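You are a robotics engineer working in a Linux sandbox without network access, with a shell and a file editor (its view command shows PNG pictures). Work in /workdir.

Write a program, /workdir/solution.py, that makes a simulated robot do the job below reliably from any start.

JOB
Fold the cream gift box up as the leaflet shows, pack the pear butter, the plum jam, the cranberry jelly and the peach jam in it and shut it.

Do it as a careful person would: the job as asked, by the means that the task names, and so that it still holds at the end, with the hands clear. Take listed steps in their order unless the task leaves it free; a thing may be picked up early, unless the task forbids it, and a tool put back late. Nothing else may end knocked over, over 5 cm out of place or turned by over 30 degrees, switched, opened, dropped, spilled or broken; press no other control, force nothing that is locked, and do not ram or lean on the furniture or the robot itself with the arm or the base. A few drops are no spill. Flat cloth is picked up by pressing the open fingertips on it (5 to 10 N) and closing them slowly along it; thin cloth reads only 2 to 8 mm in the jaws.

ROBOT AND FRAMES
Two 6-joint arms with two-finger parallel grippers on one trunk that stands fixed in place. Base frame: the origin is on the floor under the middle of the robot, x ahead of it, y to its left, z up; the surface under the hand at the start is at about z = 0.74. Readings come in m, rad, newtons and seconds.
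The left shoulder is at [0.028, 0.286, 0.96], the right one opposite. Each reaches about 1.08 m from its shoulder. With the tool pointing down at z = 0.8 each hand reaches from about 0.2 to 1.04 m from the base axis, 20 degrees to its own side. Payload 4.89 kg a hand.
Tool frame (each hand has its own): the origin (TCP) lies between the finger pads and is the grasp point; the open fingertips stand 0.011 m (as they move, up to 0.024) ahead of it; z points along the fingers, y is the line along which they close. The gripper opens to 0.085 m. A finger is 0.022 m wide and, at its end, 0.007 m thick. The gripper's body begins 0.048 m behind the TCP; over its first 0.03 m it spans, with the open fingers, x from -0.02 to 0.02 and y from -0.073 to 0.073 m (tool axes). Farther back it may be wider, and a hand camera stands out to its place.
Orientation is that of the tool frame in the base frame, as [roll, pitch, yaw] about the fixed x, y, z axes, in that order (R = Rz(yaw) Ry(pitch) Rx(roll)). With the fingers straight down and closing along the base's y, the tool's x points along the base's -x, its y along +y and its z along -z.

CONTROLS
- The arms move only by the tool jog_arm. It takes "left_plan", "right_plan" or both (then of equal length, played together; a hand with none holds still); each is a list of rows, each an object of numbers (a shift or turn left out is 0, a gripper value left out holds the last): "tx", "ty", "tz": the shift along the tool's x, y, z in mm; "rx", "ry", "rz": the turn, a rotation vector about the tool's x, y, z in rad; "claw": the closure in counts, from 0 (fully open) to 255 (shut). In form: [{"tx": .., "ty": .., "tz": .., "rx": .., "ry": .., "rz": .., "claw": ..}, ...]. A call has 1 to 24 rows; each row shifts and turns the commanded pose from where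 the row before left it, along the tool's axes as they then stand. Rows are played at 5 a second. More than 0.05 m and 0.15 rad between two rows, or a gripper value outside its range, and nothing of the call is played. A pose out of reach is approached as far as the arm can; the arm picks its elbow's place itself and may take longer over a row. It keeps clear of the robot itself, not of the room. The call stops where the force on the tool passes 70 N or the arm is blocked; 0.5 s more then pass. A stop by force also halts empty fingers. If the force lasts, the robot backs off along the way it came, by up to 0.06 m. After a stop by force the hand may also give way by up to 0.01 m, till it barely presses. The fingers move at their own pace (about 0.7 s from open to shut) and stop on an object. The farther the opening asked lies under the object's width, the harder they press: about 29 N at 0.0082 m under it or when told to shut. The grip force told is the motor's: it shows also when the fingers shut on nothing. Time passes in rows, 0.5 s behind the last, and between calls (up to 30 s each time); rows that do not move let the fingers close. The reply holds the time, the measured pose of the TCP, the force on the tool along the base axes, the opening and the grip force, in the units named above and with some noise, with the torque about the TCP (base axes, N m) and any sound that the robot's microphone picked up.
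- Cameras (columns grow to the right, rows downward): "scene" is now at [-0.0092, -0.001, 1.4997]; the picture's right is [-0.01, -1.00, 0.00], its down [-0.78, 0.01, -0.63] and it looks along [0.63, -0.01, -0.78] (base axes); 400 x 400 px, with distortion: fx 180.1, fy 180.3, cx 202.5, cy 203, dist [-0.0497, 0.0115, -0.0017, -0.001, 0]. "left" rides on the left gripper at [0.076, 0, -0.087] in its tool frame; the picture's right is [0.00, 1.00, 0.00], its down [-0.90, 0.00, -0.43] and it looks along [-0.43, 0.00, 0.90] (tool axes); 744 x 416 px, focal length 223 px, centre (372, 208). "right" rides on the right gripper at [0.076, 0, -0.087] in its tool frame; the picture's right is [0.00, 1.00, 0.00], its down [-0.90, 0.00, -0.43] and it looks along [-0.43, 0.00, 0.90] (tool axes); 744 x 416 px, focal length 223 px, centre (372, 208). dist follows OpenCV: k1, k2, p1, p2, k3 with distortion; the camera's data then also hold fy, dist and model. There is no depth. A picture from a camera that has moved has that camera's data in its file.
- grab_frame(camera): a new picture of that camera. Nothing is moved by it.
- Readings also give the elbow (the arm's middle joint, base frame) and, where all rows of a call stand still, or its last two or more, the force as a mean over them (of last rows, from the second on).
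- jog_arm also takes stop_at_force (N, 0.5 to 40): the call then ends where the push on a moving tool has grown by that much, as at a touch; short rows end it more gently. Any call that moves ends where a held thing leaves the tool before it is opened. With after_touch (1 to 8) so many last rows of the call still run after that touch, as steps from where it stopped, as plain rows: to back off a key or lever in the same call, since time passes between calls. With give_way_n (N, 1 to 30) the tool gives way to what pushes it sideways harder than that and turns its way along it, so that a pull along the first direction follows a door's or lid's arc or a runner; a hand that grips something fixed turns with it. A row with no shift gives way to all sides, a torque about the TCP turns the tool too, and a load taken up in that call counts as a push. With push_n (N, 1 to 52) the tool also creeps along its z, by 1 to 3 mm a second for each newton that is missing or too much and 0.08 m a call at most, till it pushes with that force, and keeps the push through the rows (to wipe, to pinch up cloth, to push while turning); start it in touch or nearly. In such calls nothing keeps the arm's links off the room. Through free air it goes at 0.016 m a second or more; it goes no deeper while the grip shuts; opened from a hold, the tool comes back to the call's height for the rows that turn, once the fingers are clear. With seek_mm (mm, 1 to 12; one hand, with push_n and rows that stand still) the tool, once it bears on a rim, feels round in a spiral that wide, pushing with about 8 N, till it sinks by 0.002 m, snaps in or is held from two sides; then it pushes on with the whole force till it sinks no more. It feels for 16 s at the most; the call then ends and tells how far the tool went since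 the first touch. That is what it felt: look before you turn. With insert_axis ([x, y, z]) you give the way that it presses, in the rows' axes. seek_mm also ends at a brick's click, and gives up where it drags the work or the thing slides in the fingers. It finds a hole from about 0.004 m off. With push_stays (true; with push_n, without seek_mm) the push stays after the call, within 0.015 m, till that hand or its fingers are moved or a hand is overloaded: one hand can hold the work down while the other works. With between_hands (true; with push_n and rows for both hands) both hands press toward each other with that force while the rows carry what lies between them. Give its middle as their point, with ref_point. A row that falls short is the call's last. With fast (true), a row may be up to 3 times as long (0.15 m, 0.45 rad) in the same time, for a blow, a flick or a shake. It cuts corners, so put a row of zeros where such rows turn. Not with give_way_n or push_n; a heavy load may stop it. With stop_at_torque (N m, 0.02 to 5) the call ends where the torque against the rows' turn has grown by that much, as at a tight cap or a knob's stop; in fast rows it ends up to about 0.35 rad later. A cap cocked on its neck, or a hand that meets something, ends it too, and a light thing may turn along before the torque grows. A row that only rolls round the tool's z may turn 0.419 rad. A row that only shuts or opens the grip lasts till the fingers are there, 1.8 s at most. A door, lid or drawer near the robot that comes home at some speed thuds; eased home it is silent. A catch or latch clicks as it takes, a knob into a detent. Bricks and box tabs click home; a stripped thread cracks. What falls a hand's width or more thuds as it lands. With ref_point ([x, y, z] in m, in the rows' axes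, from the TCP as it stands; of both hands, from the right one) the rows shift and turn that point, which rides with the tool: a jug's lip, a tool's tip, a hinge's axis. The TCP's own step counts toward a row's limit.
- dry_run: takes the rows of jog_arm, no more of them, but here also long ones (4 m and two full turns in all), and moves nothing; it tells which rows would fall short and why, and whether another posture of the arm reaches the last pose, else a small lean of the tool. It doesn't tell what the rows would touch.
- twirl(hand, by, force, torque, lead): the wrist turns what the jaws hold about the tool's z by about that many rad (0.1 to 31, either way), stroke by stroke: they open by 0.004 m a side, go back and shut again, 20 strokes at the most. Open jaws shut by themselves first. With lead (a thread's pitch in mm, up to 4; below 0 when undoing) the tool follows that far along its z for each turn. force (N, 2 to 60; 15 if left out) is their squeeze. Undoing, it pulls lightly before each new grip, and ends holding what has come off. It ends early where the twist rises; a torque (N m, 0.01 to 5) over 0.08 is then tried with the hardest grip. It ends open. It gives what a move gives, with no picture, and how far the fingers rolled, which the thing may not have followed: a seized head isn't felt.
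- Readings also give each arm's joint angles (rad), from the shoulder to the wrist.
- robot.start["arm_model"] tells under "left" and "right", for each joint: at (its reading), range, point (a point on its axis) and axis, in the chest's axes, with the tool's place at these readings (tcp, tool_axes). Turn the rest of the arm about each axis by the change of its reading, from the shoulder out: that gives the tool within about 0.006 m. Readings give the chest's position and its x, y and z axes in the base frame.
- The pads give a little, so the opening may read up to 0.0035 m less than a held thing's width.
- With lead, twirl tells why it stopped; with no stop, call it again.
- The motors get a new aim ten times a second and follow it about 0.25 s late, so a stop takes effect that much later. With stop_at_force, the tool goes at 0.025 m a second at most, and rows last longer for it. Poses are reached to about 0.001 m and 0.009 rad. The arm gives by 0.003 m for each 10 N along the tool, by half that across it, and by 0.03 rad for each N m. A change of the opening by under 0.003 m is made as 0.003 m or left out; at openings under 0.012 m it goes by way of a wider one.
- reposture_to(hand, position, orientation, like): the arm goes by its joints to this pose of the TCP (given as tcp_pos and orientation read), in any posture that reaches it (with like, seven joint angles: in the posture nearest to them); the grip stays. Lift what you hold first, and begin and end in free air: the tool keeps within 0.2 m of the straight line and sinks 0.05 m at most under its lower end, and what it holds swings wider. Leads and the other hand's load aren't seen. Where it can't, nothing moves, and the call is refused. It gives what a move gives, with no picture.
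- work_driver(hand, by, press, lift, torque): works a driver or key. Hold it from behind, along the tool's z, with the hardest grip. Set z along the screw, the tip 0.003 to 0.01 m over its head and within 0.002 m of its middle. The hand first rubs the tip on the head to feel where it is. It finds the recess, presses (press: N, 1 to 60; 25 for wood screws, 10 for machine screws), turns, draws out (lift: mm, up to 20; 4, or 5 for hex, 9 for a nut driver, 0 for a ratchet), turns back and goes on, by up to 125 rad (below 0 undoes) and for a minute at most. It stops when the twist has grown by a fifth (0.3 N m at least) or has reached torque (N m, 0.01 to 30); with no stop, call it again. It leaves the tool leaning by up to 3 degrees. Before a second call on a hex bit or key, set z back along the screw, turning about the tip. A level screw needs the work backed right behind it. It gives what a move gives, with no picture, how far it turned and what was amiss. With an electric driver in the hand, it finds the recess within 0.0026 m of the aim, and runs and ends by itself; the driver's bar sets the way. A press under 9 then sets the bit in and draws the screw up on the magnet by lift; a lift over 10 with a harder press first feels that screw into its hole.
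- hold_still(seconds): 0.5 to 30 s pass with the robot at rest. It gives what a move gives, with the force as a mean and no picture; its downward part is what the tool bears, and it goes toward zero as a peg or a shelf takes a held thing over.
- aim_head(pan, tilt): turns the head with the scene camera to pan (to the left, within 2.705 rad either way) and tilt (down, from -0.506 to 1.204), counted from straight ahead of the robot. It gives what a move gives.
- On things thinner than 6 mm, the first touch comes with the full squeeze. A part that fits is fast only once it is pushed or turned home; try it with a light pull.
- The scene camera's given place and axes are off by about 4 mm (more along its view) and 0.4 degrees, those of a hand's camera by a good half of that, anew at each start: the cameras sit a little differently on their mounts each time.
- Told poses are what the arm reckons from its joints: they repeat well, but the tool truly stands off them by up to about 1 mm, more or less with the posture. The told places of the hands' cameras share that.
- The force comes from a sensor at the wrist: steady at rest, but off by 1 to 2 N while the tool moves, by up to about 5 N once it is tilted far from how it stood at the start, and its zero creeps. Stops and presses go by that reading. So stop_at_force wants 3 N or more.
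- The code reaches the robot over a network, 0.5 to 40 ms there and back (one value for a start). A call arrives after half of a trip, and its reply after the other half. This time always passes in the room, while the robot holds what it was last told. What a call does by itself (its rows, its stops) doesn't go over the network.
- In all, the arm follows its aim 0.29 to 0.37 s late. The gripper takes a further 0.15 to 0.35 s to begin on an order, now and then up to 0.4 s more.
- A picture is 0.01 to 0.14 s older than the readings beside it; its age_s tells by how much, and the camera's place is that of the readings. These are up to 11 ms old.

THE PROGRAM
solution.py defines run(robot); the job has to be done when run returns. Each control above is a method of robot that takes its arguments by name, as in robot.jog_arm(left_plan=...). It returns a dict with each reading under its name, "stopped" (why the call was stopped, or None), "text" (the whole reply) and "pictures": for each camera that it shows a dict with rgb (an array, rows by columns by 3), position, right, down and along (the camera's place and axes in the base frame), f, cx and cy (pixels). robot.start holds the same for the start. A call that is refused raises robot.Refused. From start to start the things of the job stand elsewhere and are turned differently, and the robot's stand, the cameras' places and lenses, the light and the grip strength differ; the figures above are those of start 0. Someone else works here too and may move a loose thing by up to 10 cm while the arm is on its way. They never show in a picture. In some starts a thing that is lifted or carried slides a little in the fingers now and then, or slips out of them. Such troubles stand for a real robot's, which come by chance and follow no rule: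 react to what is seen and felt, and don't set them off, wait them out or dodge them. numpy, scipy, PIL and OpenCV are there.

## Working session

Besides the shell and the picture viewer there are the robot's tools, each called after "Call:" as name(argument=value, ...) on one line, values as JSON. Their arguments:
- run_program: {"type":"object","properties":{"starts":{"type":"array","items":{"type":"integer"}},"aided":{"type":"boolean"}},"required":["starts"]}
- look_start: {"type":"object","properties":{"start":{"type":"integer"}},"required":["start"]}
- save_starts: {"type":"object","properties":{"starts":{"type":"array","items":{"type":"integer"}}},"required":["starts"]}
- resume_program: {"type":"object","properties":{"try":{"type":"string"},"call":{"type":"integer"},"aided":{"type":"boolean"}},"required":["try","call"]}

Start 0 reads:
t: 0.0
left_tcp_pos: [0.5345, 0.1694, 1.0259]
left_orientation: [-3.141, 0.0, 3.142]
left_force: [0.0, 0.0, 0.0]
left_moment: [0.0, 0.0, 0.0]
left_finger_gap: 0.0851
left_grip_force: 0.1
left_joint angles: [0.234, 0.105, 0.0, 1.763, 1.869, 1.571, 0.234]
left_elbow: [0.1019, 0.4031, 1.383]
right_tcp_pos: [0.6636, -0.4043, 1.0487]
right_orientation: [-3.142, 0.0, 3.142]
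right_force: [0.0, 0.0, 0.0]
right_moment: [0.0, 0.0, 0.0]
right_finger_gap: 0.0851
right_grip_force: 0.1
right_joint angles: [-0.197, 0.25, 0.0, 1.529, 1.778, 1.571, -0.197]
right_elbow: [0.1649, -0.4339, 1.372]
chest position: [0.0, 0.0001, 0.9598]
chest axes: [[1.0, 0.0, 0.0], [0.0, 1.0, 0.0], [0.0, 0.0, 1.0]]
head pan, tilt: [-0.014, 0.892]
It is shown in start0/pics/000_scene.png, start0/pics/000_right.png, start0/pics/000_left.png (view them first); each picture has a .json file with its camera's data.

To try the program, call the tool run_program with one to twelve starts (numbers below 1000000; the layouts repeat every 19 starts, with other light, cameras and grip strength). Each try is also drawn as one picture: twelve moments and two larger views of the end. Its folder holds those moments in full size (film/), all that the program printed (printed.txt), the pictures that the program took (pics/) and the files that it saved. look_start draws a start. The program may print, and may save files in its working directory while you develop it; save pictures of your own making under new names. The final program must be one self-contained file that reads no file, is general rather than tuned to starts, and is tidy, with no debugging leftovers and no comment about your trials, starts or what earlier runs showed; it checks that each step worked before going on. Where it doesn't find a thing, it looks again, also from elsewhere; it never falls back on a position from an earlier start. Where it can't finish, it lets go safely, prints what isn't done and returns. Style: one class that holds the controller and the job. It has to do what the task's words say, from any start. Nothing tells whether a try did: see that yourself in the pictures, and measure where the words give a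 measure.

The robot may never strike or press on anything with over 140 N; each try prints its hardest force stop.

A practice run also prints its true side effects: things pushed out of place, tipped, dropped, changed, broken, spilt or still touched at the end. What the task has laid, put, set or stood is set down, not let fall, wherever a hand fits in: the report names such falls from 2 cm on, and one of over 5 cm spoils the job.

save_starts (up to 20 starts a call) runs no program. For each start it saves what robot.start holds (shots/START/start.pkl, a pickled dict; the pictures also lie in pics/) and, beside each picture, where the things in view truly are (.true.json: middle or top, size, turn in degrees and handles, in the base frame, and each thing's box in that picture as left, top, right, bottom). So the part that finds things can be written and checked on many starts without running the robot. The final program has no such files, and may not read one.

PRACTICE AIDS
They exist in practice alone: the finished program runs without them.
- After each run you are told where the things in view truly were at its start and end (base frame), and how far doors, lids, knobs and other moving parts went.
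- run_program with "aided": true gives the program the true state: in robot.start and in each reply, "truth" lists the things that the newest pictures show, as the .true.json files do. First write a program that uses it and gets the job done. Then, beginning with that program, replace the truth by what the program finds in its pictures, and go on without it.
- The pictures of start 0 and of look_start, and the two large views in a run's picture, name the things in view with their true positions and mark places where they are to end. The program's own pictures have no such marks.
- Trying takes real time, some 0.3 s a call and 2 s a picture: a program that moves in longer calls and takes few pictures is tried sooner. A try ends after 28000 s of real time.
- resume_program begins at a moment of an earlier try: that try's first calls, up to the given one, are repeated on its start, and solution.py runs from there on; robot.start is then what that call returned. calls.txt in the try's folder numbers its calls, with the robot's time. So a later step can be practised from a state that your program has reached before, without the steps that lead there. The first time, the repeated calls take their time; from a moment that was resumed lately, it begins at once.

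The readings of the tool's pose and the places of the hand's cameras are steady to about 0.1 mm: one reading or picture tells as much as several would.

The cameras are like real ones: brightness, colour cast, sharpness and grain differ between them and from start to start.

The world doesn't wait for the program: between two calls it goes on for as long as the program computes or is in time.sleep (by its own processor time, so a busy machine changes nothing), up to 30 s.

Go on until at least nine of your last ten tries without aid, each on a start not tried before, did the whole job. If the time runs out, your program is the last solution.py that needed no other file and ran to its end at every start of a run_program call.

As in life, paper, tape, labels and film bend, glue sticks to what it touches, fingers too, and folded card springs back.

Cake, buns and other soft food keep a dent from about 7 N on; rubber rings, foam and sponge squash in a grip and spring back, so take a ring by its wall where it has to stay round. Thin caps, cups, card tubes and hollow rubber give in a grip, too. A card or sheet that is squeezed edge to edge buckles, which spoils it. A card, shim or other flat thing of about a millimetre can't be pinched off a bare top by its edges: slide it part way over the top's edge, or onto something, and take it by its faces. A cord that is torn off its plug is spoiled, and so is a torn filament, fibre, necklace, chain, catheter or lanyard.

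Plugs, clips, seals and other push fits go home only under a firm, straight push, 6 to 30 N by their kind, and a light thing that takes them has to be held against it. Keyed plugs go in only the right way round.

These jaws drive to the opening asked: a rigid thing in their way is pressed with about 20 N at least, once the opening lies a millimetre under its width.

```bash
cd /workdir; ls -laR . | head -50; cat start0/pics/*.json; nproc; free -g; python3 -V
```

```text
.:
total 16
drwxr-xr-x  4 agent agent 4096 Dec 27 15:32 .
drwxr-xr-x 22 root  root  4096 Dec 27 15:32 ..
drwxr-xr-x  2 agent agent 4096 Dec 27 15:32 pics
drwxr-xr-x  3 agent agent 4096 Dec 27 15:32 start0

./pics:
total 8
drwxr-xr-x 2 agent agent 4096 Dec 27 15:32 .
drwxr-xr-x 4 agent agent 4096 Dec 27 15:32 ..

./start0:
total 12
drwxr-xr-x 3 agent agent 4096 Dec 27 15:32 .
drwxr-xr-x 4 agent agent 4096 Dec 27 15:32 ..
drwxr-xr-x 2 agent agent 4096 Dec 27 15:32 pics

./start0/pics:
total 1148
drwxr-xr-x 2 agent agent   4096 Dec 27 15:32 .
drwxr-xr-x 3 agent agent   4096 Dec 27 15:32 ..
-rw-r--r-- 1 agent agent    196 Jan  1  1970 000_left.json
-rw-r--r-- 1 agent agent 410919 Jan  1  1970 000_left.png
-rw-r--r-- 1 agent agent    195 Jan  1  1970 000_right.json
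-rw-r--r-- 1 agent agent 497837 Jan  1  1970 000_right.png
-rw-r--r-- 1 agent agent    278 Jan  1  1970 000_scene.json
-rw-r--r-- 1 agent agent 239035 Jan  1  1970 000_scene.png
{"position": [0.4585, 0.169, 1.1126], "right": [-0.0002, 1.0, -0.0001], "down": [0.9026, 0.0003, 0.4306], "along": [0.4306, -0.0001, -0.9026], "f": 223.4, "cx": 372.0, "cy": 208.0, "age_s": 0.018}{"position": [0.5878, -0.4039, 1.1363], "right": [0.0005, 1.0, -0.0001], "down": [0.903, -0.0004, 0.4298], "along": [0.4298, -0.0003, -0.903], "f": 223.4, "cx": 372.0, "cy": 208.0, "age_s": 0.05}{"position": [-0.0092, -0.001, 1.4997], "right": [-0.0133, -0.9999, 0.0], "down": [-0.7783, 0.0103, -0.6278], "along": [0.6277, -0.0083, -0.7784], "f": 180.1, "cx": 202.5, "cy": 203.0, "fy": 180.3, "dist": [-0.0497, 0.0115, -0.0017, -0.001, 0], "model": "radial", "age_s": 0.04}2
               total        used        free      shared  buff/cache   available
Mem:               3           0           3           0           0           3
Swap:              0           0           0
Python 3.13.15
```

View /workdir/start0/pics/000_scene.png

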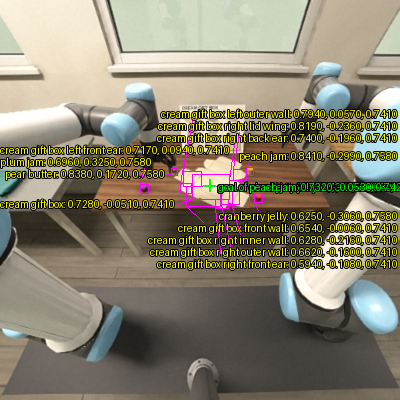

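View /workdir/start0/pics/000_right.png

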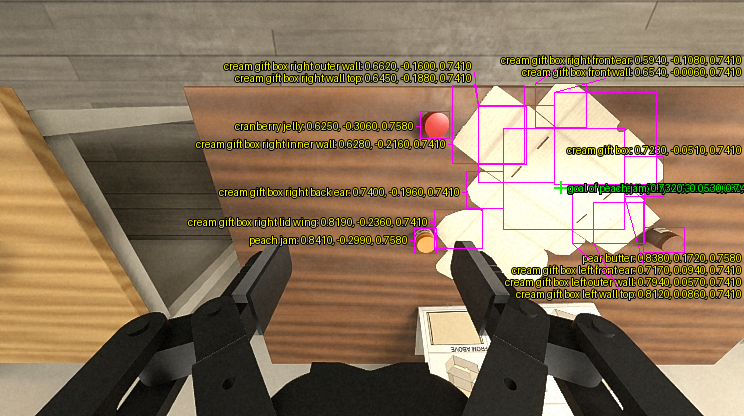

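View /workdir/start0/pics/000_left.png

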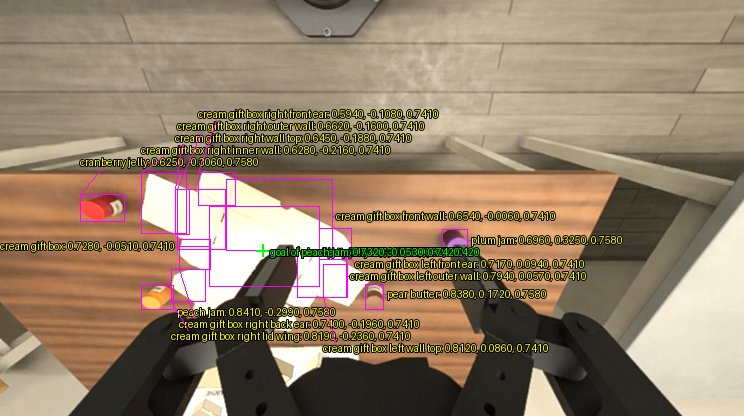

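Call:
save_starts(starts=[0,1,2,3,4,5,6,7,8,9,10,11,12,13,14,15,16,17,18])

```text
shots/0: start.pkl, pics/000_scene.true.json, pics/000_right.true.json, pics/000_left.true.json
shots/1: start.pkl, pics/000_scene.true.json, pics/000_right.true.json, pics/000_left.true.json
shots/2: start.pkl, pics/000_scene.true.json, pics/000_right.true.json, pics/000_left.true.json
shots/3: start.pkl, pics/000_scene.true.json, pics/000_right.true.json, pics/000_left.true.json
shots/4: start.pkl, pics/000_scene.true.json, pics/000_right.true.json, pics/000_left.true.json
shots/5: start.pkl, pics/000_scene.true.json, pics/000_right.true.json, pics/000_left.true.json
shots/6: start.pkl, pics/000_scene.true.json, pics/000_right.true.json, pics/000_left.true.json
shots/7: start.pkl, pics/000_scene.true.json, pics/000_right.true.json, pics/000_left.true.json
shots/8: start.pkl, pics/000_scene.true.json, pics/000_right.true.json, pics/000_left.true.json
shots/9: start.pkl, pics/000_scene.true.json, pics/000_right.true.json, pics/000_left.true.json
shots/10: start.pkl, pics/000_scene.true.json, pics/000_right.true.json, pics/000_left.true.json
shots/11: start.pkl, pics/000_scene.true.json, pics/000_right.true.json, pics/000_left.true.json
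shots/12: start.pkl, pics/000_scene.true.json, pics/000_right.true.json, pics/000_left.true.json
shots/13: start.pkl, pics/000_scene.true.json, pics/000_right.true.json, pics/000_left.true.json
shots/14: start.pkl, pics/000_scene.true.json, pics/000_right.true.json, pics/000_left.true.json
shots/15: start.pkl, pics/000_scene.true.json, pics/000_right.true.json, pics/000_left.true.json
shots/16: start.pkl, pics/000_scene.true.json, pics/000_right.true.json, pics/000_left.true.json
shots/17: start.pkl, pics/000_scene.true.json, pics/000_right.true.json, pics/000_left.true.json
shots/18: start.pkl, pics/000_scene.true.json, pics/000_right.true.json, pics/000_left.true.json
```

```bash
cd /workdir; ls shots/0 shots/0/pics; cat shots/0/pics/000_scene.true.json; echo; python3 -c "
import pickle
s=pickle.load(open('shots/0/start.pkl','rb'))
for k,v in s.items():
    if k=='pictures':
        for c,p in v.items(): print(c,{a:(b.shape if hasattr(b,'shape') and a=='rgb' else b) for a,b in p.items()})
    else: print(k,repr(v))
"; pip list 2>/dev/null
```

```text
shots/0:
pics
start.pkl

shots/0/pics:
000_left.json
000_left.png
000_left.true.json
000_right.json
000_right.png
000_right.true.json
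000_scene.json
000_scene.png
000_scene.true.json
{"time_s": 0.0, "things": [{"name": "cream gift box", "centre": [0.728, -0.051, 0.741], "size": [0.191, 0.112, 0.002], "yaw": -121.0, "tilt": 0, "foot_top_z": [0.74, 0.742], "box": [192, 174, 229, 199]}, {"name": "pear butter", "centre": [0.838, 0.172, 0.758], "size": [0.038, 0.038, 0.036], "yaw": -126.0, "tilt": 0, "foot_top_z": [0.74, 0.776], "box": [171, 168, 177, 175]}, {"name": "cream gift box inside", "top": [0.732, -0.053, 0.742], "size": [0.152, 0.086], "yaw": -121.0}, {"name": "plum jam", "centre": [0.696, 0.325, 0.758], "size": [0.038, 0.038, 0.036], "yaw": 133.0, "tilt": 0, "foot_top_z": [0.74, 0.776], "box": [140, 184, 148, 193]}, {"name": "cranberry jelly", "centre": [0.625, -0.306, 0.758], "size": [0.038, 0.038, 0.036], "yaw": 127.0, "tilt": 0, "foot_top_z": [0.74, 0.776], "box": [254, 193, 262, 202]}, {"name": "peach jam", "centre": [0.841, -0.299, 0.758], "size": [0.038, 0.038, 0.036], "yaw": -54.0, "tilt": 0, "foot_top_z": [0.74, 0.776], "box": [246, 167, 253, 175]}, {"name": "cream gift box left front ear", "centre": [0.717, 0.094, 0.741], "handles": [[0.73, 0.109, 0.741]], "moves": "turns", "axis": [0.85, -0.52, 0.0], "pivot": [0.702, 0.074, 0.741], "now": -0.0, "shut_open": [90.0, 0.0], "box": [180, 183, 191, 193]}, {"name": "cream gift box front wall", "centre": [0.654, -0.006, 0.741], "moves": "turns", "axis": [0.52, 0.85, 0.0], "pivot": [0.68, -0.022, 0.741], "now": 0.0, "shut_open": [90.0, 0.0], "box": [186, 186, 220, 206]}, {"name": "cream gift box right inner wall", "centre": [0.628, -0.216, 0.741], "handles": [[0.616, -0.236, 0.741]], "moves": "turns", "axis": [-0.85, 0.52, 0.0], "pivot": [0.644, -0.19, 0.741], "now": 0.0, "shut_open": [90.0, 0.0], "box": [232, 191, 249, 207]}, {"name": "cream gift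 box right wall top", "centre": [0.645, -0.188, 0.741], "moves": "turns", "axis": [-0.85, 0.52, 0.0], "pivot": [0.646, -0.186, 0.741], "now": 0.0, "shut_open": [90.0, 0.0]}, {"name": "cream gift box right back ear", "centre": [0.74, -0.196, 0.741], "handles": [[0.726, -0.211, 0.741]], "moves": "turns", "axis": [-0.85, 0.52, 0.0], "pivot": [0.754, -0.176, 0.741], "now": 0.0, "shut_open": [90.0, 0.0], "box": [229, 180, 240, 189]}, {"name": "cream gift box right lid wing", "centre": [0.819, -0.236, 0.741], "handles": [[0.817, -0.262, 0.741]], "moves": "turns", "axis": [-0.85, 0.52, 0.0], "pivot": [0.83, -0.215, 0.741], "now": 0.0, "shut_open": [90.0, 0.0], "box": [233, 169, 246, 180]}, {"name": "cream gift box right outer wall", "centre": [0.662, -0.16, 0.741], "moves": "turns", "axis": [-0.85, 0.52, 0.0], "pivot": [0.678, -0.133, 0.741], "now": -0.0, "shut_open": [90.0, 0.0], "box": [221, 187, 239, 204]}, {"name": "cream gift box left outer wall", "centre": [0.794, 0.057, 0.741], "moves": "turns", "axis": [0.85, -0.52, 0.0], "pivot": [0.778, 0.031, 0.741], "now": -0.0, "shut_open": [90.0, 0.0], "box": [183, 171, 201, 186]}, {"name": "cream gift box right front ear", "centre": [0.594, -0.108, 0.741], "handles": [[0.587, -0.126, 0.741]], "moves": "turns", "axis": [-0.85, 0.52, 0.0], "pivot": [0.605, -0.085, 0.741], "now": -0.0, "shut_open": [90.0, 0.0], "box": [215, 199, 228, 208]}, {"name": "cream gift box left wall top", "centre": [0.812, 0.086, 0.741], "moves": "turns", "axis": [0.85, -0.52, 0.0], "pivot": [0.81, 0.084, 0.741], "now": 0.0, "shut_open": [90.0, 0.0]}]}
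stopped None
text 't: 0.0\nleft_tcp_pos: [0.5345, 0.1694, 1.0259]\nleft_orientation: [-3.141, 0.0, 3.142]\nleft_force: [0.0, 0.0, 0.0]\nleft_moment: [0.0, 0.0, 0.0]\nleft_finger_gap: 0.0851\nleft_grip_force: 0.1\nleft_joint angles: [0.234, 0.105, 0.0, 1.763, 1.869, 1.571, 0.234]\nleft_elbow: [0.1019, 0.4031, 1.383]\nright_tcp_pos: [0.6636, -0.4043, 1.0487]\nright_orientation: [-3.142, 0.0, 3.142]\nright_force: [0.0, 0.0, 0.0]\nright_moment: [0.0, 0.0, 0.0]\nright_finger_gap: 0.0851\nright_grip_force: 0.1\nright_joint angles: [-0.197, 0.25, 0.0, 1.529, 1.778, 1.571, -0.197]\nright_elbow: [0.1649, -0.4339, 1.372]\nchest position: [0.0, 0.0001, 0.9598]\nchest axes: [[1.0, 0.0, 0.0], [0.0, 1.0, 0.0], [0.0, 0.0, 1.0]]\nhead pan, tilt: [-0.014, 0.892]'
t 0.0
left_tcp_pos [0.5345, 0.1694, 1.0259]
left_orientation [-3.141, 0.0, 3.142]
left_force [0.0, 0.0, 0.0]
left_moment [0.0, 0.0, 0.0]
left_finger_gap 0.0851
left_grip_force 0.1
left_joint angles [0.234, 0.105, 0.0, 1.763, 1.869, 1.571, 0.234]
left_elbow [0.1019, 0.4031, 1.383]
right_tcp_pos [0.6636, -0.4043, 1.0487]
right_orientation [-3.142, 0.0, 3.142]
right_force [0.0, 0.0, 0.0]
right_moment [0.0, 0.0, 0.0]
right_finger_gap 0.0851
right_grip_force 0.1
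right_joint angles [-0.197, 0.25, 0.0, 1.529, 1.778, 1.571, -0.197]
right_elbow [0.1649, -0.4339, 1.372]
chest position [0.0, 0.0001, 0.9598]
chest axes [[1.0, 0.0, 0.0], [0.0, 1.0, 0.0], [0.0, 0.0, 1.0]]
head pan, tilt [-0.014, 0.892]
scene {'position': array([-9.2000e-03, -1.0000e-03,  1.4997e+00]), 'right': array([-0.0133, -0.9999,  0.    ]), 'down': array([-0.7783,  0.0103, -0.6278]), 'along': array([ 0.6277, -0.0083, -0.7784]), 'f': 180.1, 'cx': 202.5, 'cy': 203.0, 'fy': 180.3, 'dist': array([-0.0497,  0.0115, -0.0017, -0.001 ,  0.    ]), 'model': 'radial', 'age_s': 0.04, 'rgb': (400, 400, 3)}
right {'position': array([ 0.5878, -0.4039,  1.1363]), 'right': array([ 5.e-04,  1.e+00, -1.e-04]), 'down': array([ 9.030e-01, -4.000e-04,  4.298e-01]), 'along': array([ 4.298e-01, -3.000e-04, -9.030e-01]), 'f': 223.4, 'cx': 372.0, 'cy': 208.0, 'age_s': 0.05, 'rgb': (416, 744, 3)}
left {'position': array([0.4585, 0.169 , 1.1126]), 'right': array([-2.e-04,  1.e+00, -1.e-04]), 'down': array([9.026e-01, 3.000e-04, 4.306e-01]), 'along': array([ 4.306e-01, -1.000e-04, -9.026e-01]), 'f': 223.4, 'cx': 372.0, 'cy': 208.0, 'age_s': 0.018, 'rgb': (416, 744, 3)}
arm_model {'left': {'at': [0.2337, 0.10542, 0.0, 1.76243, 1.86855, 1.57027, 0.23387], 'range': [[-2.96706, 2.96706], [-1.65806, 1.95477], [0.0, 0.0], [0.03491, 2.86234], [-1.15192, 4.76475], [-2.96706, 2.96706], [-3.05433, 3.05433]], 'point': [[0.06, 0.42, 0.0], [0.028, 0.2857, 0.0], [0.028, 0.2857, 0.0], [0.1019, 0.4028, 0.4226], [0.4666, 0.316, 0.3079], [0.4371, 0.1925, 0.3079], [0.5345, 0.1693, 0.2079]], 'axis': [[0.0, 0.0, -1.0], [0.2316, 0.9728, 0.0], [0.0, 0.0, 0.0], [0.2316, 0.9728, 0.0], [-0.2316, -0.9728, 0.0], [0.9728, -0.2316, 0.0006], [-0.0005, 0.0007, 1.0]], 'slides': [False, False, False, False, False, False, False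], 'tcp': [0.5345, 0.1692, 0.0659], 'tool_axes': [[-1.0, -0.0002, -0.0005], [-0.0002, 1.0, -0.0007], [0.0005, -0.0007, -1.0]]}, 'right': {'at': [-0.19757, 0.25045, 0.0, 1.52873, 1.77849, 1.57115, -0.19705], 'range': [[-2.96706, 2.96706], [-1.65806, 1.95477], [0.0, 0.0], [0.03491, 2.86234], [-1.15192, 4.76475], [-2.96706, 2.96706], [-3.05433, 3.05433]], 'point': [[0.06, -0.42, 0.0], [0.0871, -0.2847, 0.0], [0.0871, -0.2847, 0.0], [0.1647, -0.4338, 0.4117], [0.5407, -0.5091, 0.3307], [0.5656, -0.3846, 0.3307], [0.6636, -0.4043, 0.2306]], 'axis': [[0.0, 0.0, 1.0], [0.1964, 0.9805, 0.0], [0.0, 0.0, 0.0], [0.1964, 0.9805, 0.0], [-0.1964, -0.9805, 0.0], [-0.9805, 0.1964, 0.0006], [-0.0007, -0.0003, -1.0]], 'slides': [False, False, False, False, False, False, False], 'tcp': [0.6635, -0.4043, 0.0886], 'tool_axes': [[-1.0, 0.0006, 0.0007], [0.0006, 1.0, -0.0003], [-0.0007, -0.0003, -1.0]]}}
```

```bash
cd /workdir; python3 -c "
import json,glob
for s in range(19):
    T={}
    for c in ['scene','left','right']:
        for t in json.load(open(f'shots/{s}/pics/000_{c}.true.json'))['things']:
            T[t['name']]=t
    print('==',s)
    for n,t in sorted(T.items()):
        if s==0 or 'moves' not in t: print('  ',n,{k:v for k,v in t.items() if k not in('name','box','tilt')})
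"; python3 -c "
import numpy,scipy,cv2,PIL;print(numpy.__version__,scipy.__version__,cv2.__version__,PIL.__version__)
import pkgutil;print([m.name for m in pkgutil.iter_modules() if 'site-packages' in str(m.module_finder)])"
```

```text
== 0
   cranberry jelly {'centre': [0.625, -0.306, 0.758], 'size': [0.038, 0.038, 0.036], 'yaw': 127.0, 'foot_top_z': [0.74, 0.776]}
   cream gift box {'centre': [0.728, -0.051, 0.741], 'size': [0.191, 0.112, 0.002], 'yaw': -121.0, 'foot_top_z': [0.74, 0.742]}
   cream gift box front wall {'centre': [0.654, -0.006, 0.741], 'moves': 'turns', 'axis': [0.52, 0.85, 0.0], 'pivot': [0.68, -0.022, 0.741], 'now': 0.0, 'shut_open': [90.0, 0.0]}
   cream gift box inside {'top': [0.732, -0.053, 0.742], 'size': [0.152, 0.086], 'yaw': -121.0}
   cream gift box left front ear {'centre': [0.717, 0.094, 0.741], 'handles': [[0.73, 0.109, 0.741]], 'moves': 'turns', 'axis': [0.85, -0.52, 0.0], 'pivot': [0.702, 0.074, 0.741], 'now': -0.0, 'shut_open': [90.0, 0.0]}
   cream gift box left outer wall {'centre': [0.794, 0.057, 0.741], 'moves': 'turns', 'axis': [0.85, -0.52, 0.0], 'pivot': [0.778, 0.031, 0.741], 'now': -0.0, 'shut_open': [90.0, 0.0]}
   cream gift box left wall top {'centre': [0.812, 0.086, 0.741], 'moves': 'turns', 'axis': [0.85, -0.52, 0.0], 'pivot': [0.81, 0.084, 0.741], 'now': 0.0, 'shut_open': [90.0, 0.0]}
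   cream gift box right back ear {'centre': [0.74, -0.196, 0.741], 'handles': [[0.726, -0.211, 0.741]], 'moves': 'turns', 'axis': [-0.85, 0.52, 0.0], 'pivot': [0.754, -0.176, 0.741], 'now': 0.0, 'shut_open': [90.0, 0.0]}
   cream gift box right front ear {'centre': [0.594, -0.108, 0.741], 'handles': [[0.587, -0.126, 0.741]], 'moves': 'turns', 'axis': [-0.85, 0.52, 0.0], 'pivot': [0.605, -0.085, 0.741], 'now': -0.0, 'shut_open': [90.0, 0.0]}
   cream gift box right inner wall {'centre': [0.628, -0.216, 0.741], 'handles': [[0.616, -0.236, 0.741]], 'moves': 'turns', 'axis': [-0.85, 0.52, 0.0], 'pivot': [0.644, -0.19, 0.741], 'now': 0.0, 'shut_open': [90.0, 0.0]}
   cream gift box right lid wing {'centre': [0.819, -0.236, 0.741], 'handles': [[0.817, -0.262, 0.741]], 'moves': 'turns', 'axis': [-0.85, 0.52, 0.0], 'pivot': [0.83, -0.215, 0.741], 'now': 0.0, 'shut_open': [90.0, 0.0]}
   cream gift box right outer wall {'centre': [0.662, -0.16, 0.741], 'moves': 'turns', 'axis': [-0.85, 0.52, 0.0], 'pivot': [0.678, -0.133, 0.741], 'now': -0.0, 'shut_open': [90.0, 0.0]}
   cream gift box right wall top {'centre': [0.645, -0.188, 0.741], 'moves': 'turns', 'axis': [-0.85, 0.52, 0.0], 'pivot': [0.646, -0.186, 0.741], 'now': 0.0, 'shut_open': [90.0, 0.0]}
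   peach jam {'centre': [0.841, -0.299, 0.758], 'size': [0.038, 0.038, 0.036], 'yaw': -54.0, 'foot_top_z': [0.74, 0.776]}
   pear butter {'centre': [0.838, 0.172, 0.758], 'size': [0.038, 0.038, 0.036], 'yaw': -126.0, 'foot_top_z': [0.74, 0.776]}
   plum jam {'centre': [0.696, 0.325, 0.758], 'size': [0.038, 0.038, 0.036], 'yaw': 133.0, 'foot_top_z': [0.74, 0.776]}
== 1
   cranberry jelly {'centre': [0.829, -0.287, 0.758], 'size': [0.038, 0.038, 0.036], 'yaw': 157.0, 'foot_top_z': [0.74, 0.776]}
   cream gift box {'centre': [0.708, 0.053, 0.741], 'size': [0.191, 0.112, 0.002], 'yaw': -80.0, 'foot_top_z': [0.74, 0.742]}
   cream gift box inside {'top': [0.712, 0.054, 0.742], 'size': [0.152, 0.086], 'yaw': -80.0}
   peach jam {'centre': [0.721, -0.34, 0.758], 'size': [0.038, 0.038, 0.036], 'yaw': 164.0, 'foot_top_z': [0.74, 0.776]}
   pear butter {'centre': [0.731, 0.348, 0.758], 'size': [0.038, 0.038, 0.036], 'yaw': -56.0, 'foot_top_z': [0.74, 0.776]}
   plum jam {'centre': [0.61, 0.31, 0.758], 'size': [0.038, 0.038, 0.036], 'yaw': 92.0, 'foot_top_z': [0.74, 0.776]}
== 2
   cranberry jelly {'centre': [0.637, -0.413, 0.758], 'size': [0.038, 0.038, 0.036], 'yaw': -81.0, 'foot_top_z': [0.74, 0.776]}
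   cream gift box {'centre': [0.747, -0.149, 0.741], 'size': [0.191, 0.112, 0.002], 'yaw': -69.0, 'foot_top_z': [0.74, 0.742]}
   cream gift box inside {'top': [0.751, -0.147, 0.742], 'size': [0.152, 0.086], 'yaw': -69.0}
   peach jam {'centre': [0.764, -0.446, 0.758], 'size': [0.038, 0.038, 0.036], 'yaw': -71.0, 'foot_top_z': [0.74, 0.776]}
   pear butter {'centre': [0.764, 0.345, 0.758], 'size': [0.038, 0.038, 0.036], 'yaw': 136.0, 'foot_top_z': [0.74, 0.776]}
   plum jam {'centre': [0.977, 0.115, 0.758], 'size': [0.038, 0.038, 0.036], 'yaw': 137.0, 'foot_top_z': [0.74, 0.776]}
== 3
   cranberry jelly {'centre': [0.892, -0.279, 0.758], 'size': [0.038, 0.038, 0.036], 'yaw': 65.0, 'foot_top_z': [0.74, 0.776]}
   cream gift box {'centre': [0.717, 0.041, 0.741], 'size': [0.191, 0.112, 0.002], 'yaw': -115.0, 'foot_top_z': [0.74, 0.742]}
   cream gift box inside {'top': [0.721, 0.039, 0.742], 'size': [0.152, 0.086], 'yaw': -115.0}
   peach jam {'centre': [0.777, -0.367, 0.758], 'size': [0.038, 0.038, 0.036], 'yaw': 146.0, 'foot_top_z': [0.74, 0.776]}
   pear butter {'centre': [0.916, 0.381, 0.758], 'size': [0.038, 0.038, 0.036], 'yaw': 136.0, 'foot_top_z': [0.74, 0.776]}
   plum jam {'centre': [0.811, 0.269, 0.758], 'size': [0.038, 0.038, 0.036], 'yaw': 153.0, 'foot_top_z': [0.74, 0.776]}
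== 4
   cranberry jelly {'centre': [0.767, -0.444, 0.758], 'size': [0.038, 0.038, 0.036], 'yaw': -163.0, 'foot_top_z': [0.74, 0.776]}
   cream gift box {'centre': [0.664, -0.123, 0.741], 'size': [0.191, 0.112, 0.002], 'yaw': -95.0, 'foot_top_z': [0.74, 0.742]}
   cream gift box inside {'top': [0.668, -0.124, 0.742], 'size': [0.152, 0.086], 'yaw': -95.0}
   peach jam {'centre': [0.834, -0.356, 0.758], 'size': [0.038, 0.038, 0.036], 'yaw': -119.0, 'foot_top_z': [0.74, 0.776]}
   pear butter {'centre': [0.653, 0.338, 0.758], 'size': [0.038, 0.038, 0.036], 'yaw': -14.0, 'foot_top_z': [0.74, 0.776]}
   plum jam {'centre': [0.601, 0.222, 0.758], 'size': [0.038, 0.038, 0.036], 'yaw': 136.0, 'foot_top_z': [0.74, 0.776]}
== 5
   cranberry jelly {'centre': [0.667, -0.317, 0.758], 'size': [0.038, 0.038, 0.036], 'yaw': -90.0, 'foot_top_z': [0.74, 0.776]}
   cream gift box {'centre': [0.657, 0.034, 0.741], 'size': [0.191, 0.112, 0.002], 'yaw': -78.0, 'foot_top_z': [0.74, 0.742]}
   cream gift box inside {'top': [0.661, 0.035, 0.742], 'size': [0.152, 0.086], 'yaw': -78.0}
   peach jam {'centre': [0.842, -0.255, 0.758], 'size': [0.038, 0.038, 0.036], 'yaw': -174.0, 'foot_top_z': [0.74, 0.776]}
   pear butter {'centre': [0.562, 0.263, 0.758], 'size': [0.038, 0.038, 0.036], 'yaw': 137.0, 'foot_top_z': [0.74, 0.776]}
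   plum jam {'centre': [0.617, 0.338, 0.758], 'size': [0.038, 0.038, 0.036], 'yaw': 9.0, 'foot_top_z': [0.74, 0.776]}
== 6
   cranberry jelly {'centre': [0.71, -0.33, 0.758], 'size': [0.038, 0.038, 0.036], 'yaw': 113.0, 'foot_top_z': [0.74, 0.776]}
   cream gift box {'centre': [0.748, 0.066, 0.741], 'size': [0.191, 0.112, 0.002], 'yaw': -151.0, 'foot_top_z': [0.74, 0.742]}
   cream gift box inside {'top': [0.75, 0.063, 0.742], 'size': [0.152, 0.086], 'yaw': -151.0}
   peach jam {'centre': [0.608, -0.28, 0.758], 'size': [0.038, 0.038, 0.036], 'yaw': -167.0, 'foot_top_z': [0.74, 0.776]}
   pear butter {'centre': [0.855, 0.331, 0.758], 'size': [0.038, 0.038, 0.036], 'yaw': 129.0, 'foot_top_z': [0.74, 0.776]}
   plum jam {'centre': [0.587, 0.333, 0.758], 'size': [0.038, 0.038, 0.036], 'yaw': 100.0, 'foot_top_z': [0.74, 0.776]}
== 7
   cranberry jelly {'centre': [0.685, -0.35, 0.758], 'size': [0.038, 0.038, 0.036], 'yaw': 160.0, 'foot_top_z': [0.74, 0.776]}
   cream gift box {'centre': [0.75, -0.059, 0.741], 'size': [0.191, 0.112, 0.002], 'yaw': -131.0, 'foot_top_z': [0.74, 0.742]}
   cream gift box inside {'top': [0.753, -0.061, 0.742], 'size': [0.152, 0.086], 'yaw': -131.0}
   peach jam {'centre': [0.66, -0.424, 0.758], 'size': [0.038, 0.038, 0.036], 'yaw': 171.0, 'foot_top_z': [0.74, 0.776]}
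   pear butter {'centre': [0.634, 0.313, 0.758], 'size': [0.038, 0.038, 0.036], 'yaw': 108.0, 'foot_top_z': [0.74, 0.776]}
   plum jam {'centre': [0.649, 0.141, 0.758], 'size': [0.038, 0.038, 0.036], 'yaw': 36.0, 'foot_top_z': [0.74, 0.776]}
== 8
   cranberry jelly {'centre': [0.841, -0.232, 0.76], 'size': [0.038, 0.038, 0.036], 'yaw': -46.0, 'foot_top_z': [0.742, 0.778]}
   cream gift box {'centre': [0.755, -0.08, 0.741], 'size': [0.191, 0.112, 0.002], 'yaw': -127.0, 'foot_top_z': [0.74, 0.742]}
   cream gift box inside {'top': [0.758, -0.082, 0.742], 'size': [0.152, 0.086], 'yaw': -127.0}
   peach jam {'centre': [0.83, -0.449, 0.758], 'size': [0.038, 0.038, 0.036], 'yaw': 55.0, 'foot_top_z': [0.74, 0.776]}
   pear butter {'centre': [0.69, 0.292, 0.758], 'size': [0.038, 0.038, 0.036], 'yaw': 21.0, 'foot_top_z': [0.74, 0.776]}
   plum jam {'centre': [0.712, 0.359, 0.758], 'size': [0.038, 0.038, 0.036], 'yaw': 68.0, 'foot_top_z': [0.74, 0.776]}
== 9
   cranberry jelly {'centre': [0.938, -0.223, 0.758], 'size': [0.038, 0.038, 0.036], 'yaw': 78.0, 'foot_top_z': [0.74, 0.776]}
   cream gift box {'centre': [0.714, -0.012, 0.741], 'size': [0.191, 0.112, 0.002], 'yaw': -94.0, 'foot_top_z': [0.74, 0.742]}
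   cream gift box inside {'top': [0.718, -0.013, 0.742], 'size': [0.152, 0.086], 'yaw': -94.0}
   peach jam {'centre': [0.758, -0.276, 0.758], 'size': [0.038, 0.038, 0.036], 'yaw': 95.0, 'foot_top_z': [0.74, 0.776]}
   pear butter {'centre': [0.808, 0.287, 0.758], 'size': [0.038, 0.038, 0.036], 'yaw': -96.0, 'foot_top_z': [0.74, 0.776]}
   plum jam {'centre': [0.698, 0.325, 0.758], 'size': [0.038, 0.038, 0.036], 'yaw': 41.0, 'foot_top_z': [0.74, 0.776]}
== 10
   cranberry jelly {'centre': [0.706, -0.196, 0.758], 'size': [0.038, 0.038, 0.036], 'yaw': -115.0, 'foot_top_z': [0.74, 0.776]}
   cream gift box {'centre': [0.745, 0.062, 0.741], 'size': [0.191, 0.112, 0.002], 'yaw': -28.0, 'foot_top_z': [0.74, 0.742]}
   cream gift box inside {'top': [0.747, 0.065, 0.742], 'size': [0.152, 0.086], 'yaw': -28.0}
   peach jam {'centre': [0.832, -0.261, 0.758], 'size': [0.038, 0.038, 0.036], 'yaw': 88.0, 'foot_top_z': [0.74, 0.776]}
   pear butter {'centre': [0.665, 0.287, 0.758], 'size': [0.038, 0.038, 0.036], 'yaw': -72.0, 'foot_top_z': [0.74, 0.776]}
   plum jam {'centre': [0.78, 0.411, 0.758], 'size': [0.038, 0.038, 0.036], 'yaw': -122.0, 'foot_top_z': [0.74, 0.776]}
== 11
   cranberry jelly {'centre': [0.657, -0.422, 0.758], 'size': [0.038, 0.038, 0.036], 'yaw': -65.0, 'foot_top_z': [0.74, 0.776]}
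   cream gift box {'centre': [0.707, 0.052, 0.741], 'size': [0.191, 0.112, 0.002], 'yaw': -134.0, 'foot_top_z': [0.74, 0.742]}
   cream gift box inside {'top': [0.71, 0.05, 0.742], 'size': [0.152, 0.086], 'yaw': -134.0}
   peach jam {'centre': [0.699, -0.253, 0.758], 'size': [0.038, 0.038, 0.036], 'yaw': 84.0, 'foot_top_z': [0.74, 0.776]}
   pear butter {'centre': [0.67, 0.37, 0.758], 'size': [0.038, 0.038, 0.036], 'yaw': -11.0, 'foot_top_z': [0.74, 0.776]}
   plum jam {'centre': [0.663, 0.292, 0.758], 'size': [0.038, 0.038, 0.036], 'yaw': 0.0, 'foot_top_z': [0.74, 0.776]}
== 12
   cranberry jelly {'centre': [0.731, -0.286, 0.758], 'size': [0.038, 0.038, 0.036], 'yaw': 127.0, 'foot_top_z': [0.74, 0.776]}
   cream gift box {'centre': [0.694, 0.044, 0.741], 'size': [0.191, 0.112, 0.002], 'yaw': -111.0, 'foot_top_z': [0.74, 0.742]}
   cream gift box inside {'top': [0.698, 0.042, 0.742], 'size': [0.152, 0.086], 'yaw': -111.0}
   peach jam {'centre': [0.798, -0.326, 0.758], 'size': [0.038, 0.038, 0.036], 'yaw': -168.0, 'foot_top_z': [0.74, 0.776]}
   pear butter {'centre': [0.77, 0.362, 0.758], 'size': [0.038, 0.038, 0.036], 'yaw': 0.0, 'foot_top_z': [0.74, 0.776]}
   plum jam {'centre': [0.818, 0.2, 0.759], 'size': [0.038, 0.038, 0.036], 'yaw': 34.0, 'foot_top_z': [0.739, 0.78]}
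== 13
   cranberry jelly {'centre': [0.769, -0.308, 0.758], 'size': [0.038, 0.038, 0.036], 'yaw': 20.0, 'foot_top_z': [0.74, 0.776]}
   cream gift box {'centre': [0.661, 0.015, 0.741], 'size': [0.191, 0.112, 0.002], 'yaw': -108.0, 'foot_top_z': [0.74, 0.742]}
   cream gift box inside {'top': [0.665, 0.014, 0.742], 'size': [0.152, 0.086], 'yaw': -108.0}
   peach jam {'centre': [0.653, -0.27, 0.758], 'size': [0.038, 0.038, 0.036], 'yaw': -36.0, 'foot_top_z': [0.74, 0.776]}
   pear butter {'centre': [0.569, 0.217, 0.758], 'size': [0.038, 0.038, 0.036], 'yaw': -167.0, 'foot_top_z': [0.74, 0.776]}
   plum jam {'centre': [0.88, 0.262, 0.758], 'size': [0.038, 0.038, 0.036], 'yaw': 26.0, 'foot_top_z': [0.74, 0.776]}
== 14
   cranberry jelly {'centre': [0.721, -0.275, 0.758], 'size': [0.038, 0.038, 0.036], 'yaw': 35.0, 'foot_top_z': [0.74, 0.776]}
   cream gift box {'centre': [0.672, -0.027, 0.741], 'size': [0.191, 0.112, 0.002], 'yaw': -108.0, 'foot_top_z': [0.74, 0.742]}
   cream gift box inside {'top': [0.676, -0.028, 0.742], 'size': [0.152, 0.086], 'yaw': -108.0}
   peach jam {'centre': [0.915, -0.321, 0.758], 'size': [0.038, 0.038, 0.036], 'yaw': 136.0, 'foot_top_z': [0.74, 0.776]}
   pear butter {'centre': [0.577, 0.205, 0.758], 'size': [0.038, 0.038, 0.036], 'yaw': -163.0, 'foot_top_z': [0.74, 0.776]}
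   plum jam {'centre': [0.828, 0.226, 0.758], 'size': [0.038, 0.038, 0.036], 'yaw': -96.0, 'foot_top_z': [0.74, 0.776]}
== 15
   cranberry jelly {'centre': [0.745, -0.168, 0.758], 'size': [0.038, 0.038, 0.036], 'yaw': -39.0, 'foot_top_z': [0.74, 0.776]}
   cream gift box {'centre': [0.692, 0.137, 0.741], 'size': [0.191, 0.112, 0.002], 'yaw': -79.0, 'foot_top_z': [0.74, 0.742]}
   cream gift box inside {'top': [0.696, 0.138, 0.742], 'size': [0.152, 0.086], 'yaw': -79.0}
   peach jam {'centre': [0.657, -0.279, 0.758], 'size': [0.038, 0.038, 0.036], 'yaw': 96.0, 'foot_top_z': [0.74, 0.776]}
   pear butter {'centre': [0.59, 0.495, 0.758], 'size': [0.038, 0.038, 0.036], 'yaw': -23.0, 'foot_top_z': [0.74, 0.776]}
   plum jam {'centre': [0.713, 0.383, 0.758], 'size': [0.038, 0.038, 0.036], 'yaw': -5.0, 'foot_top_z': [0.74, 0.776]}
== 16
   cranberry jelly {'centre': [0.645, -0.498, 0.758], 'size': [0.038, 0.038, 0.036], 'yaw': 175.0, 'foot_top_z': [0.74, 0.776]}
   cream gift box {'centre': [0.754, -0.113, 0.741], 'size': [0.191, 0.112, 0.002], 'yaw': -87.0, 'foot_top_z': [0.74, 0.742]}
   cream gift box inside {'top': [0.758, -0.113, 0.742], 'size': [0.152, 0.086], 'yaw': -87.0}
   peach jam {'centre': [0.634, -0.407, 0.758], 'size': [0.038, 0.038, 0.036], 'yaw': -24.0, 'foot_top_z': [0.74, 0.776]}
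   pear butter {'centre': [0.89, 0.276, 0.758], 'size': [0.038, 0.038, 0.036], 'yaw': -72.0, 'foot_top_z': [0.74, 0.776]}
   plum jam {'centre': [0.903, 0.106, 0.758], 'size': [0.038, 0.038, 0.036], 'yaw': 113.0, 'foot_top_z': [0.74, 0.776]}
== 17
   cranberry jelly {'centre': [0.618, -0.222, 0.758], 'size': [0.038, 0.038, 0.036], 'yaw': -13.0, 'foot_top_z': [0.74, 0.776]}
   cream gift box {'centre': [0.685, 0.05, 0.741], 'size': [0.191, 0.112, 0.002], 'yaw': -64.0, 'foot_top_z': [0.74, 0.742]}
   cream gift box inside {'top': [0.689, 0.051, 0.742], 'size': [0.152, 0.086], 'yaw': -64.0}
   peach jam {'centre': [0.813, -0.204, 0.758], 'size': [0.038, 0.038, 0.036], 'yaw': 145.0, 'foot_top_z': [0.74, 0.776]}
   pear butter {'centre': [0.63, 0.294, 0.758], 'size': [0.038, 0.038, 0.036], 'yaw': -106.0, 'foot_top_z': [0.74, 0.776]}
   plum jam {'centre': [0.705, 0.399, 0.758], 'size': [0.038, 0.038, 0.036], 'yaw': -147.0, 'foot_top_z': [0.74, 0.776]}
== 18
   cranberry jelly {'centre': [0.692, -0.392, 0.758], 'size': [0.038, 0.038, 0.036], 'yaw': -83.0, 'foot_top_z': [0.74, 0.776]}
   cream gift box {'centre': [0.639, 0.035, 0.741], 'size': [0.191, 0.112, 0.002], 'yaw': -100.0, 'foot_top_z': [0.74, 0.742]}
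   cream gift box inside {'top': [0.643, 0.034, 0.742], 'size': [0.152, 0.086], 'yaw': -100.0}
   peach jam {'centre': [0.603, -0.295, 0.758], 'size': [0.038, 0.038, 0.036], 'yaw': 54.0, 'foot_top_z': [0.74, 0.776]}
   pear butter {'centre': [0.647, 0.288, 0.758], 'size': [0.038, 0.038, 0.036], 'yaw': -4.0, 'foot_top_z': [0.74, 0.776]}
   plum jam {'centre': [0.764, 0.208, 0.758], 'size': [0.038, 0.038, 0.036], 'yaw': 176.0, 'foot_top_z': [0.74, 0.776]}
2.3.5 1.16.1 4.12.0 12.3.0
['OpenGL', 'PIL', 'absl', 'etils', 'fsspec', 'glfw', 'importlib_resources', 'mujoco', 'numpy', 'scipy', 'typing_extensions', 'zipp']
```

```bash
cd /workdir; mkdir -p view; python3 -c "
from PIL import Image
W=Image.new('RGB',(1600,1200))
for i in range(12):
    W.paste(Image.open(f'shots/{i}/pics/000_scene.png').resize((400,400)),(i%4*400,i//4*400))
W.save('view/scenes.png')
Image.open('shots/0/pics/000_right.png').resize((1488,832),Image.LANCZOS).save('view/r0.png')
"
```

```text
(no output)
```

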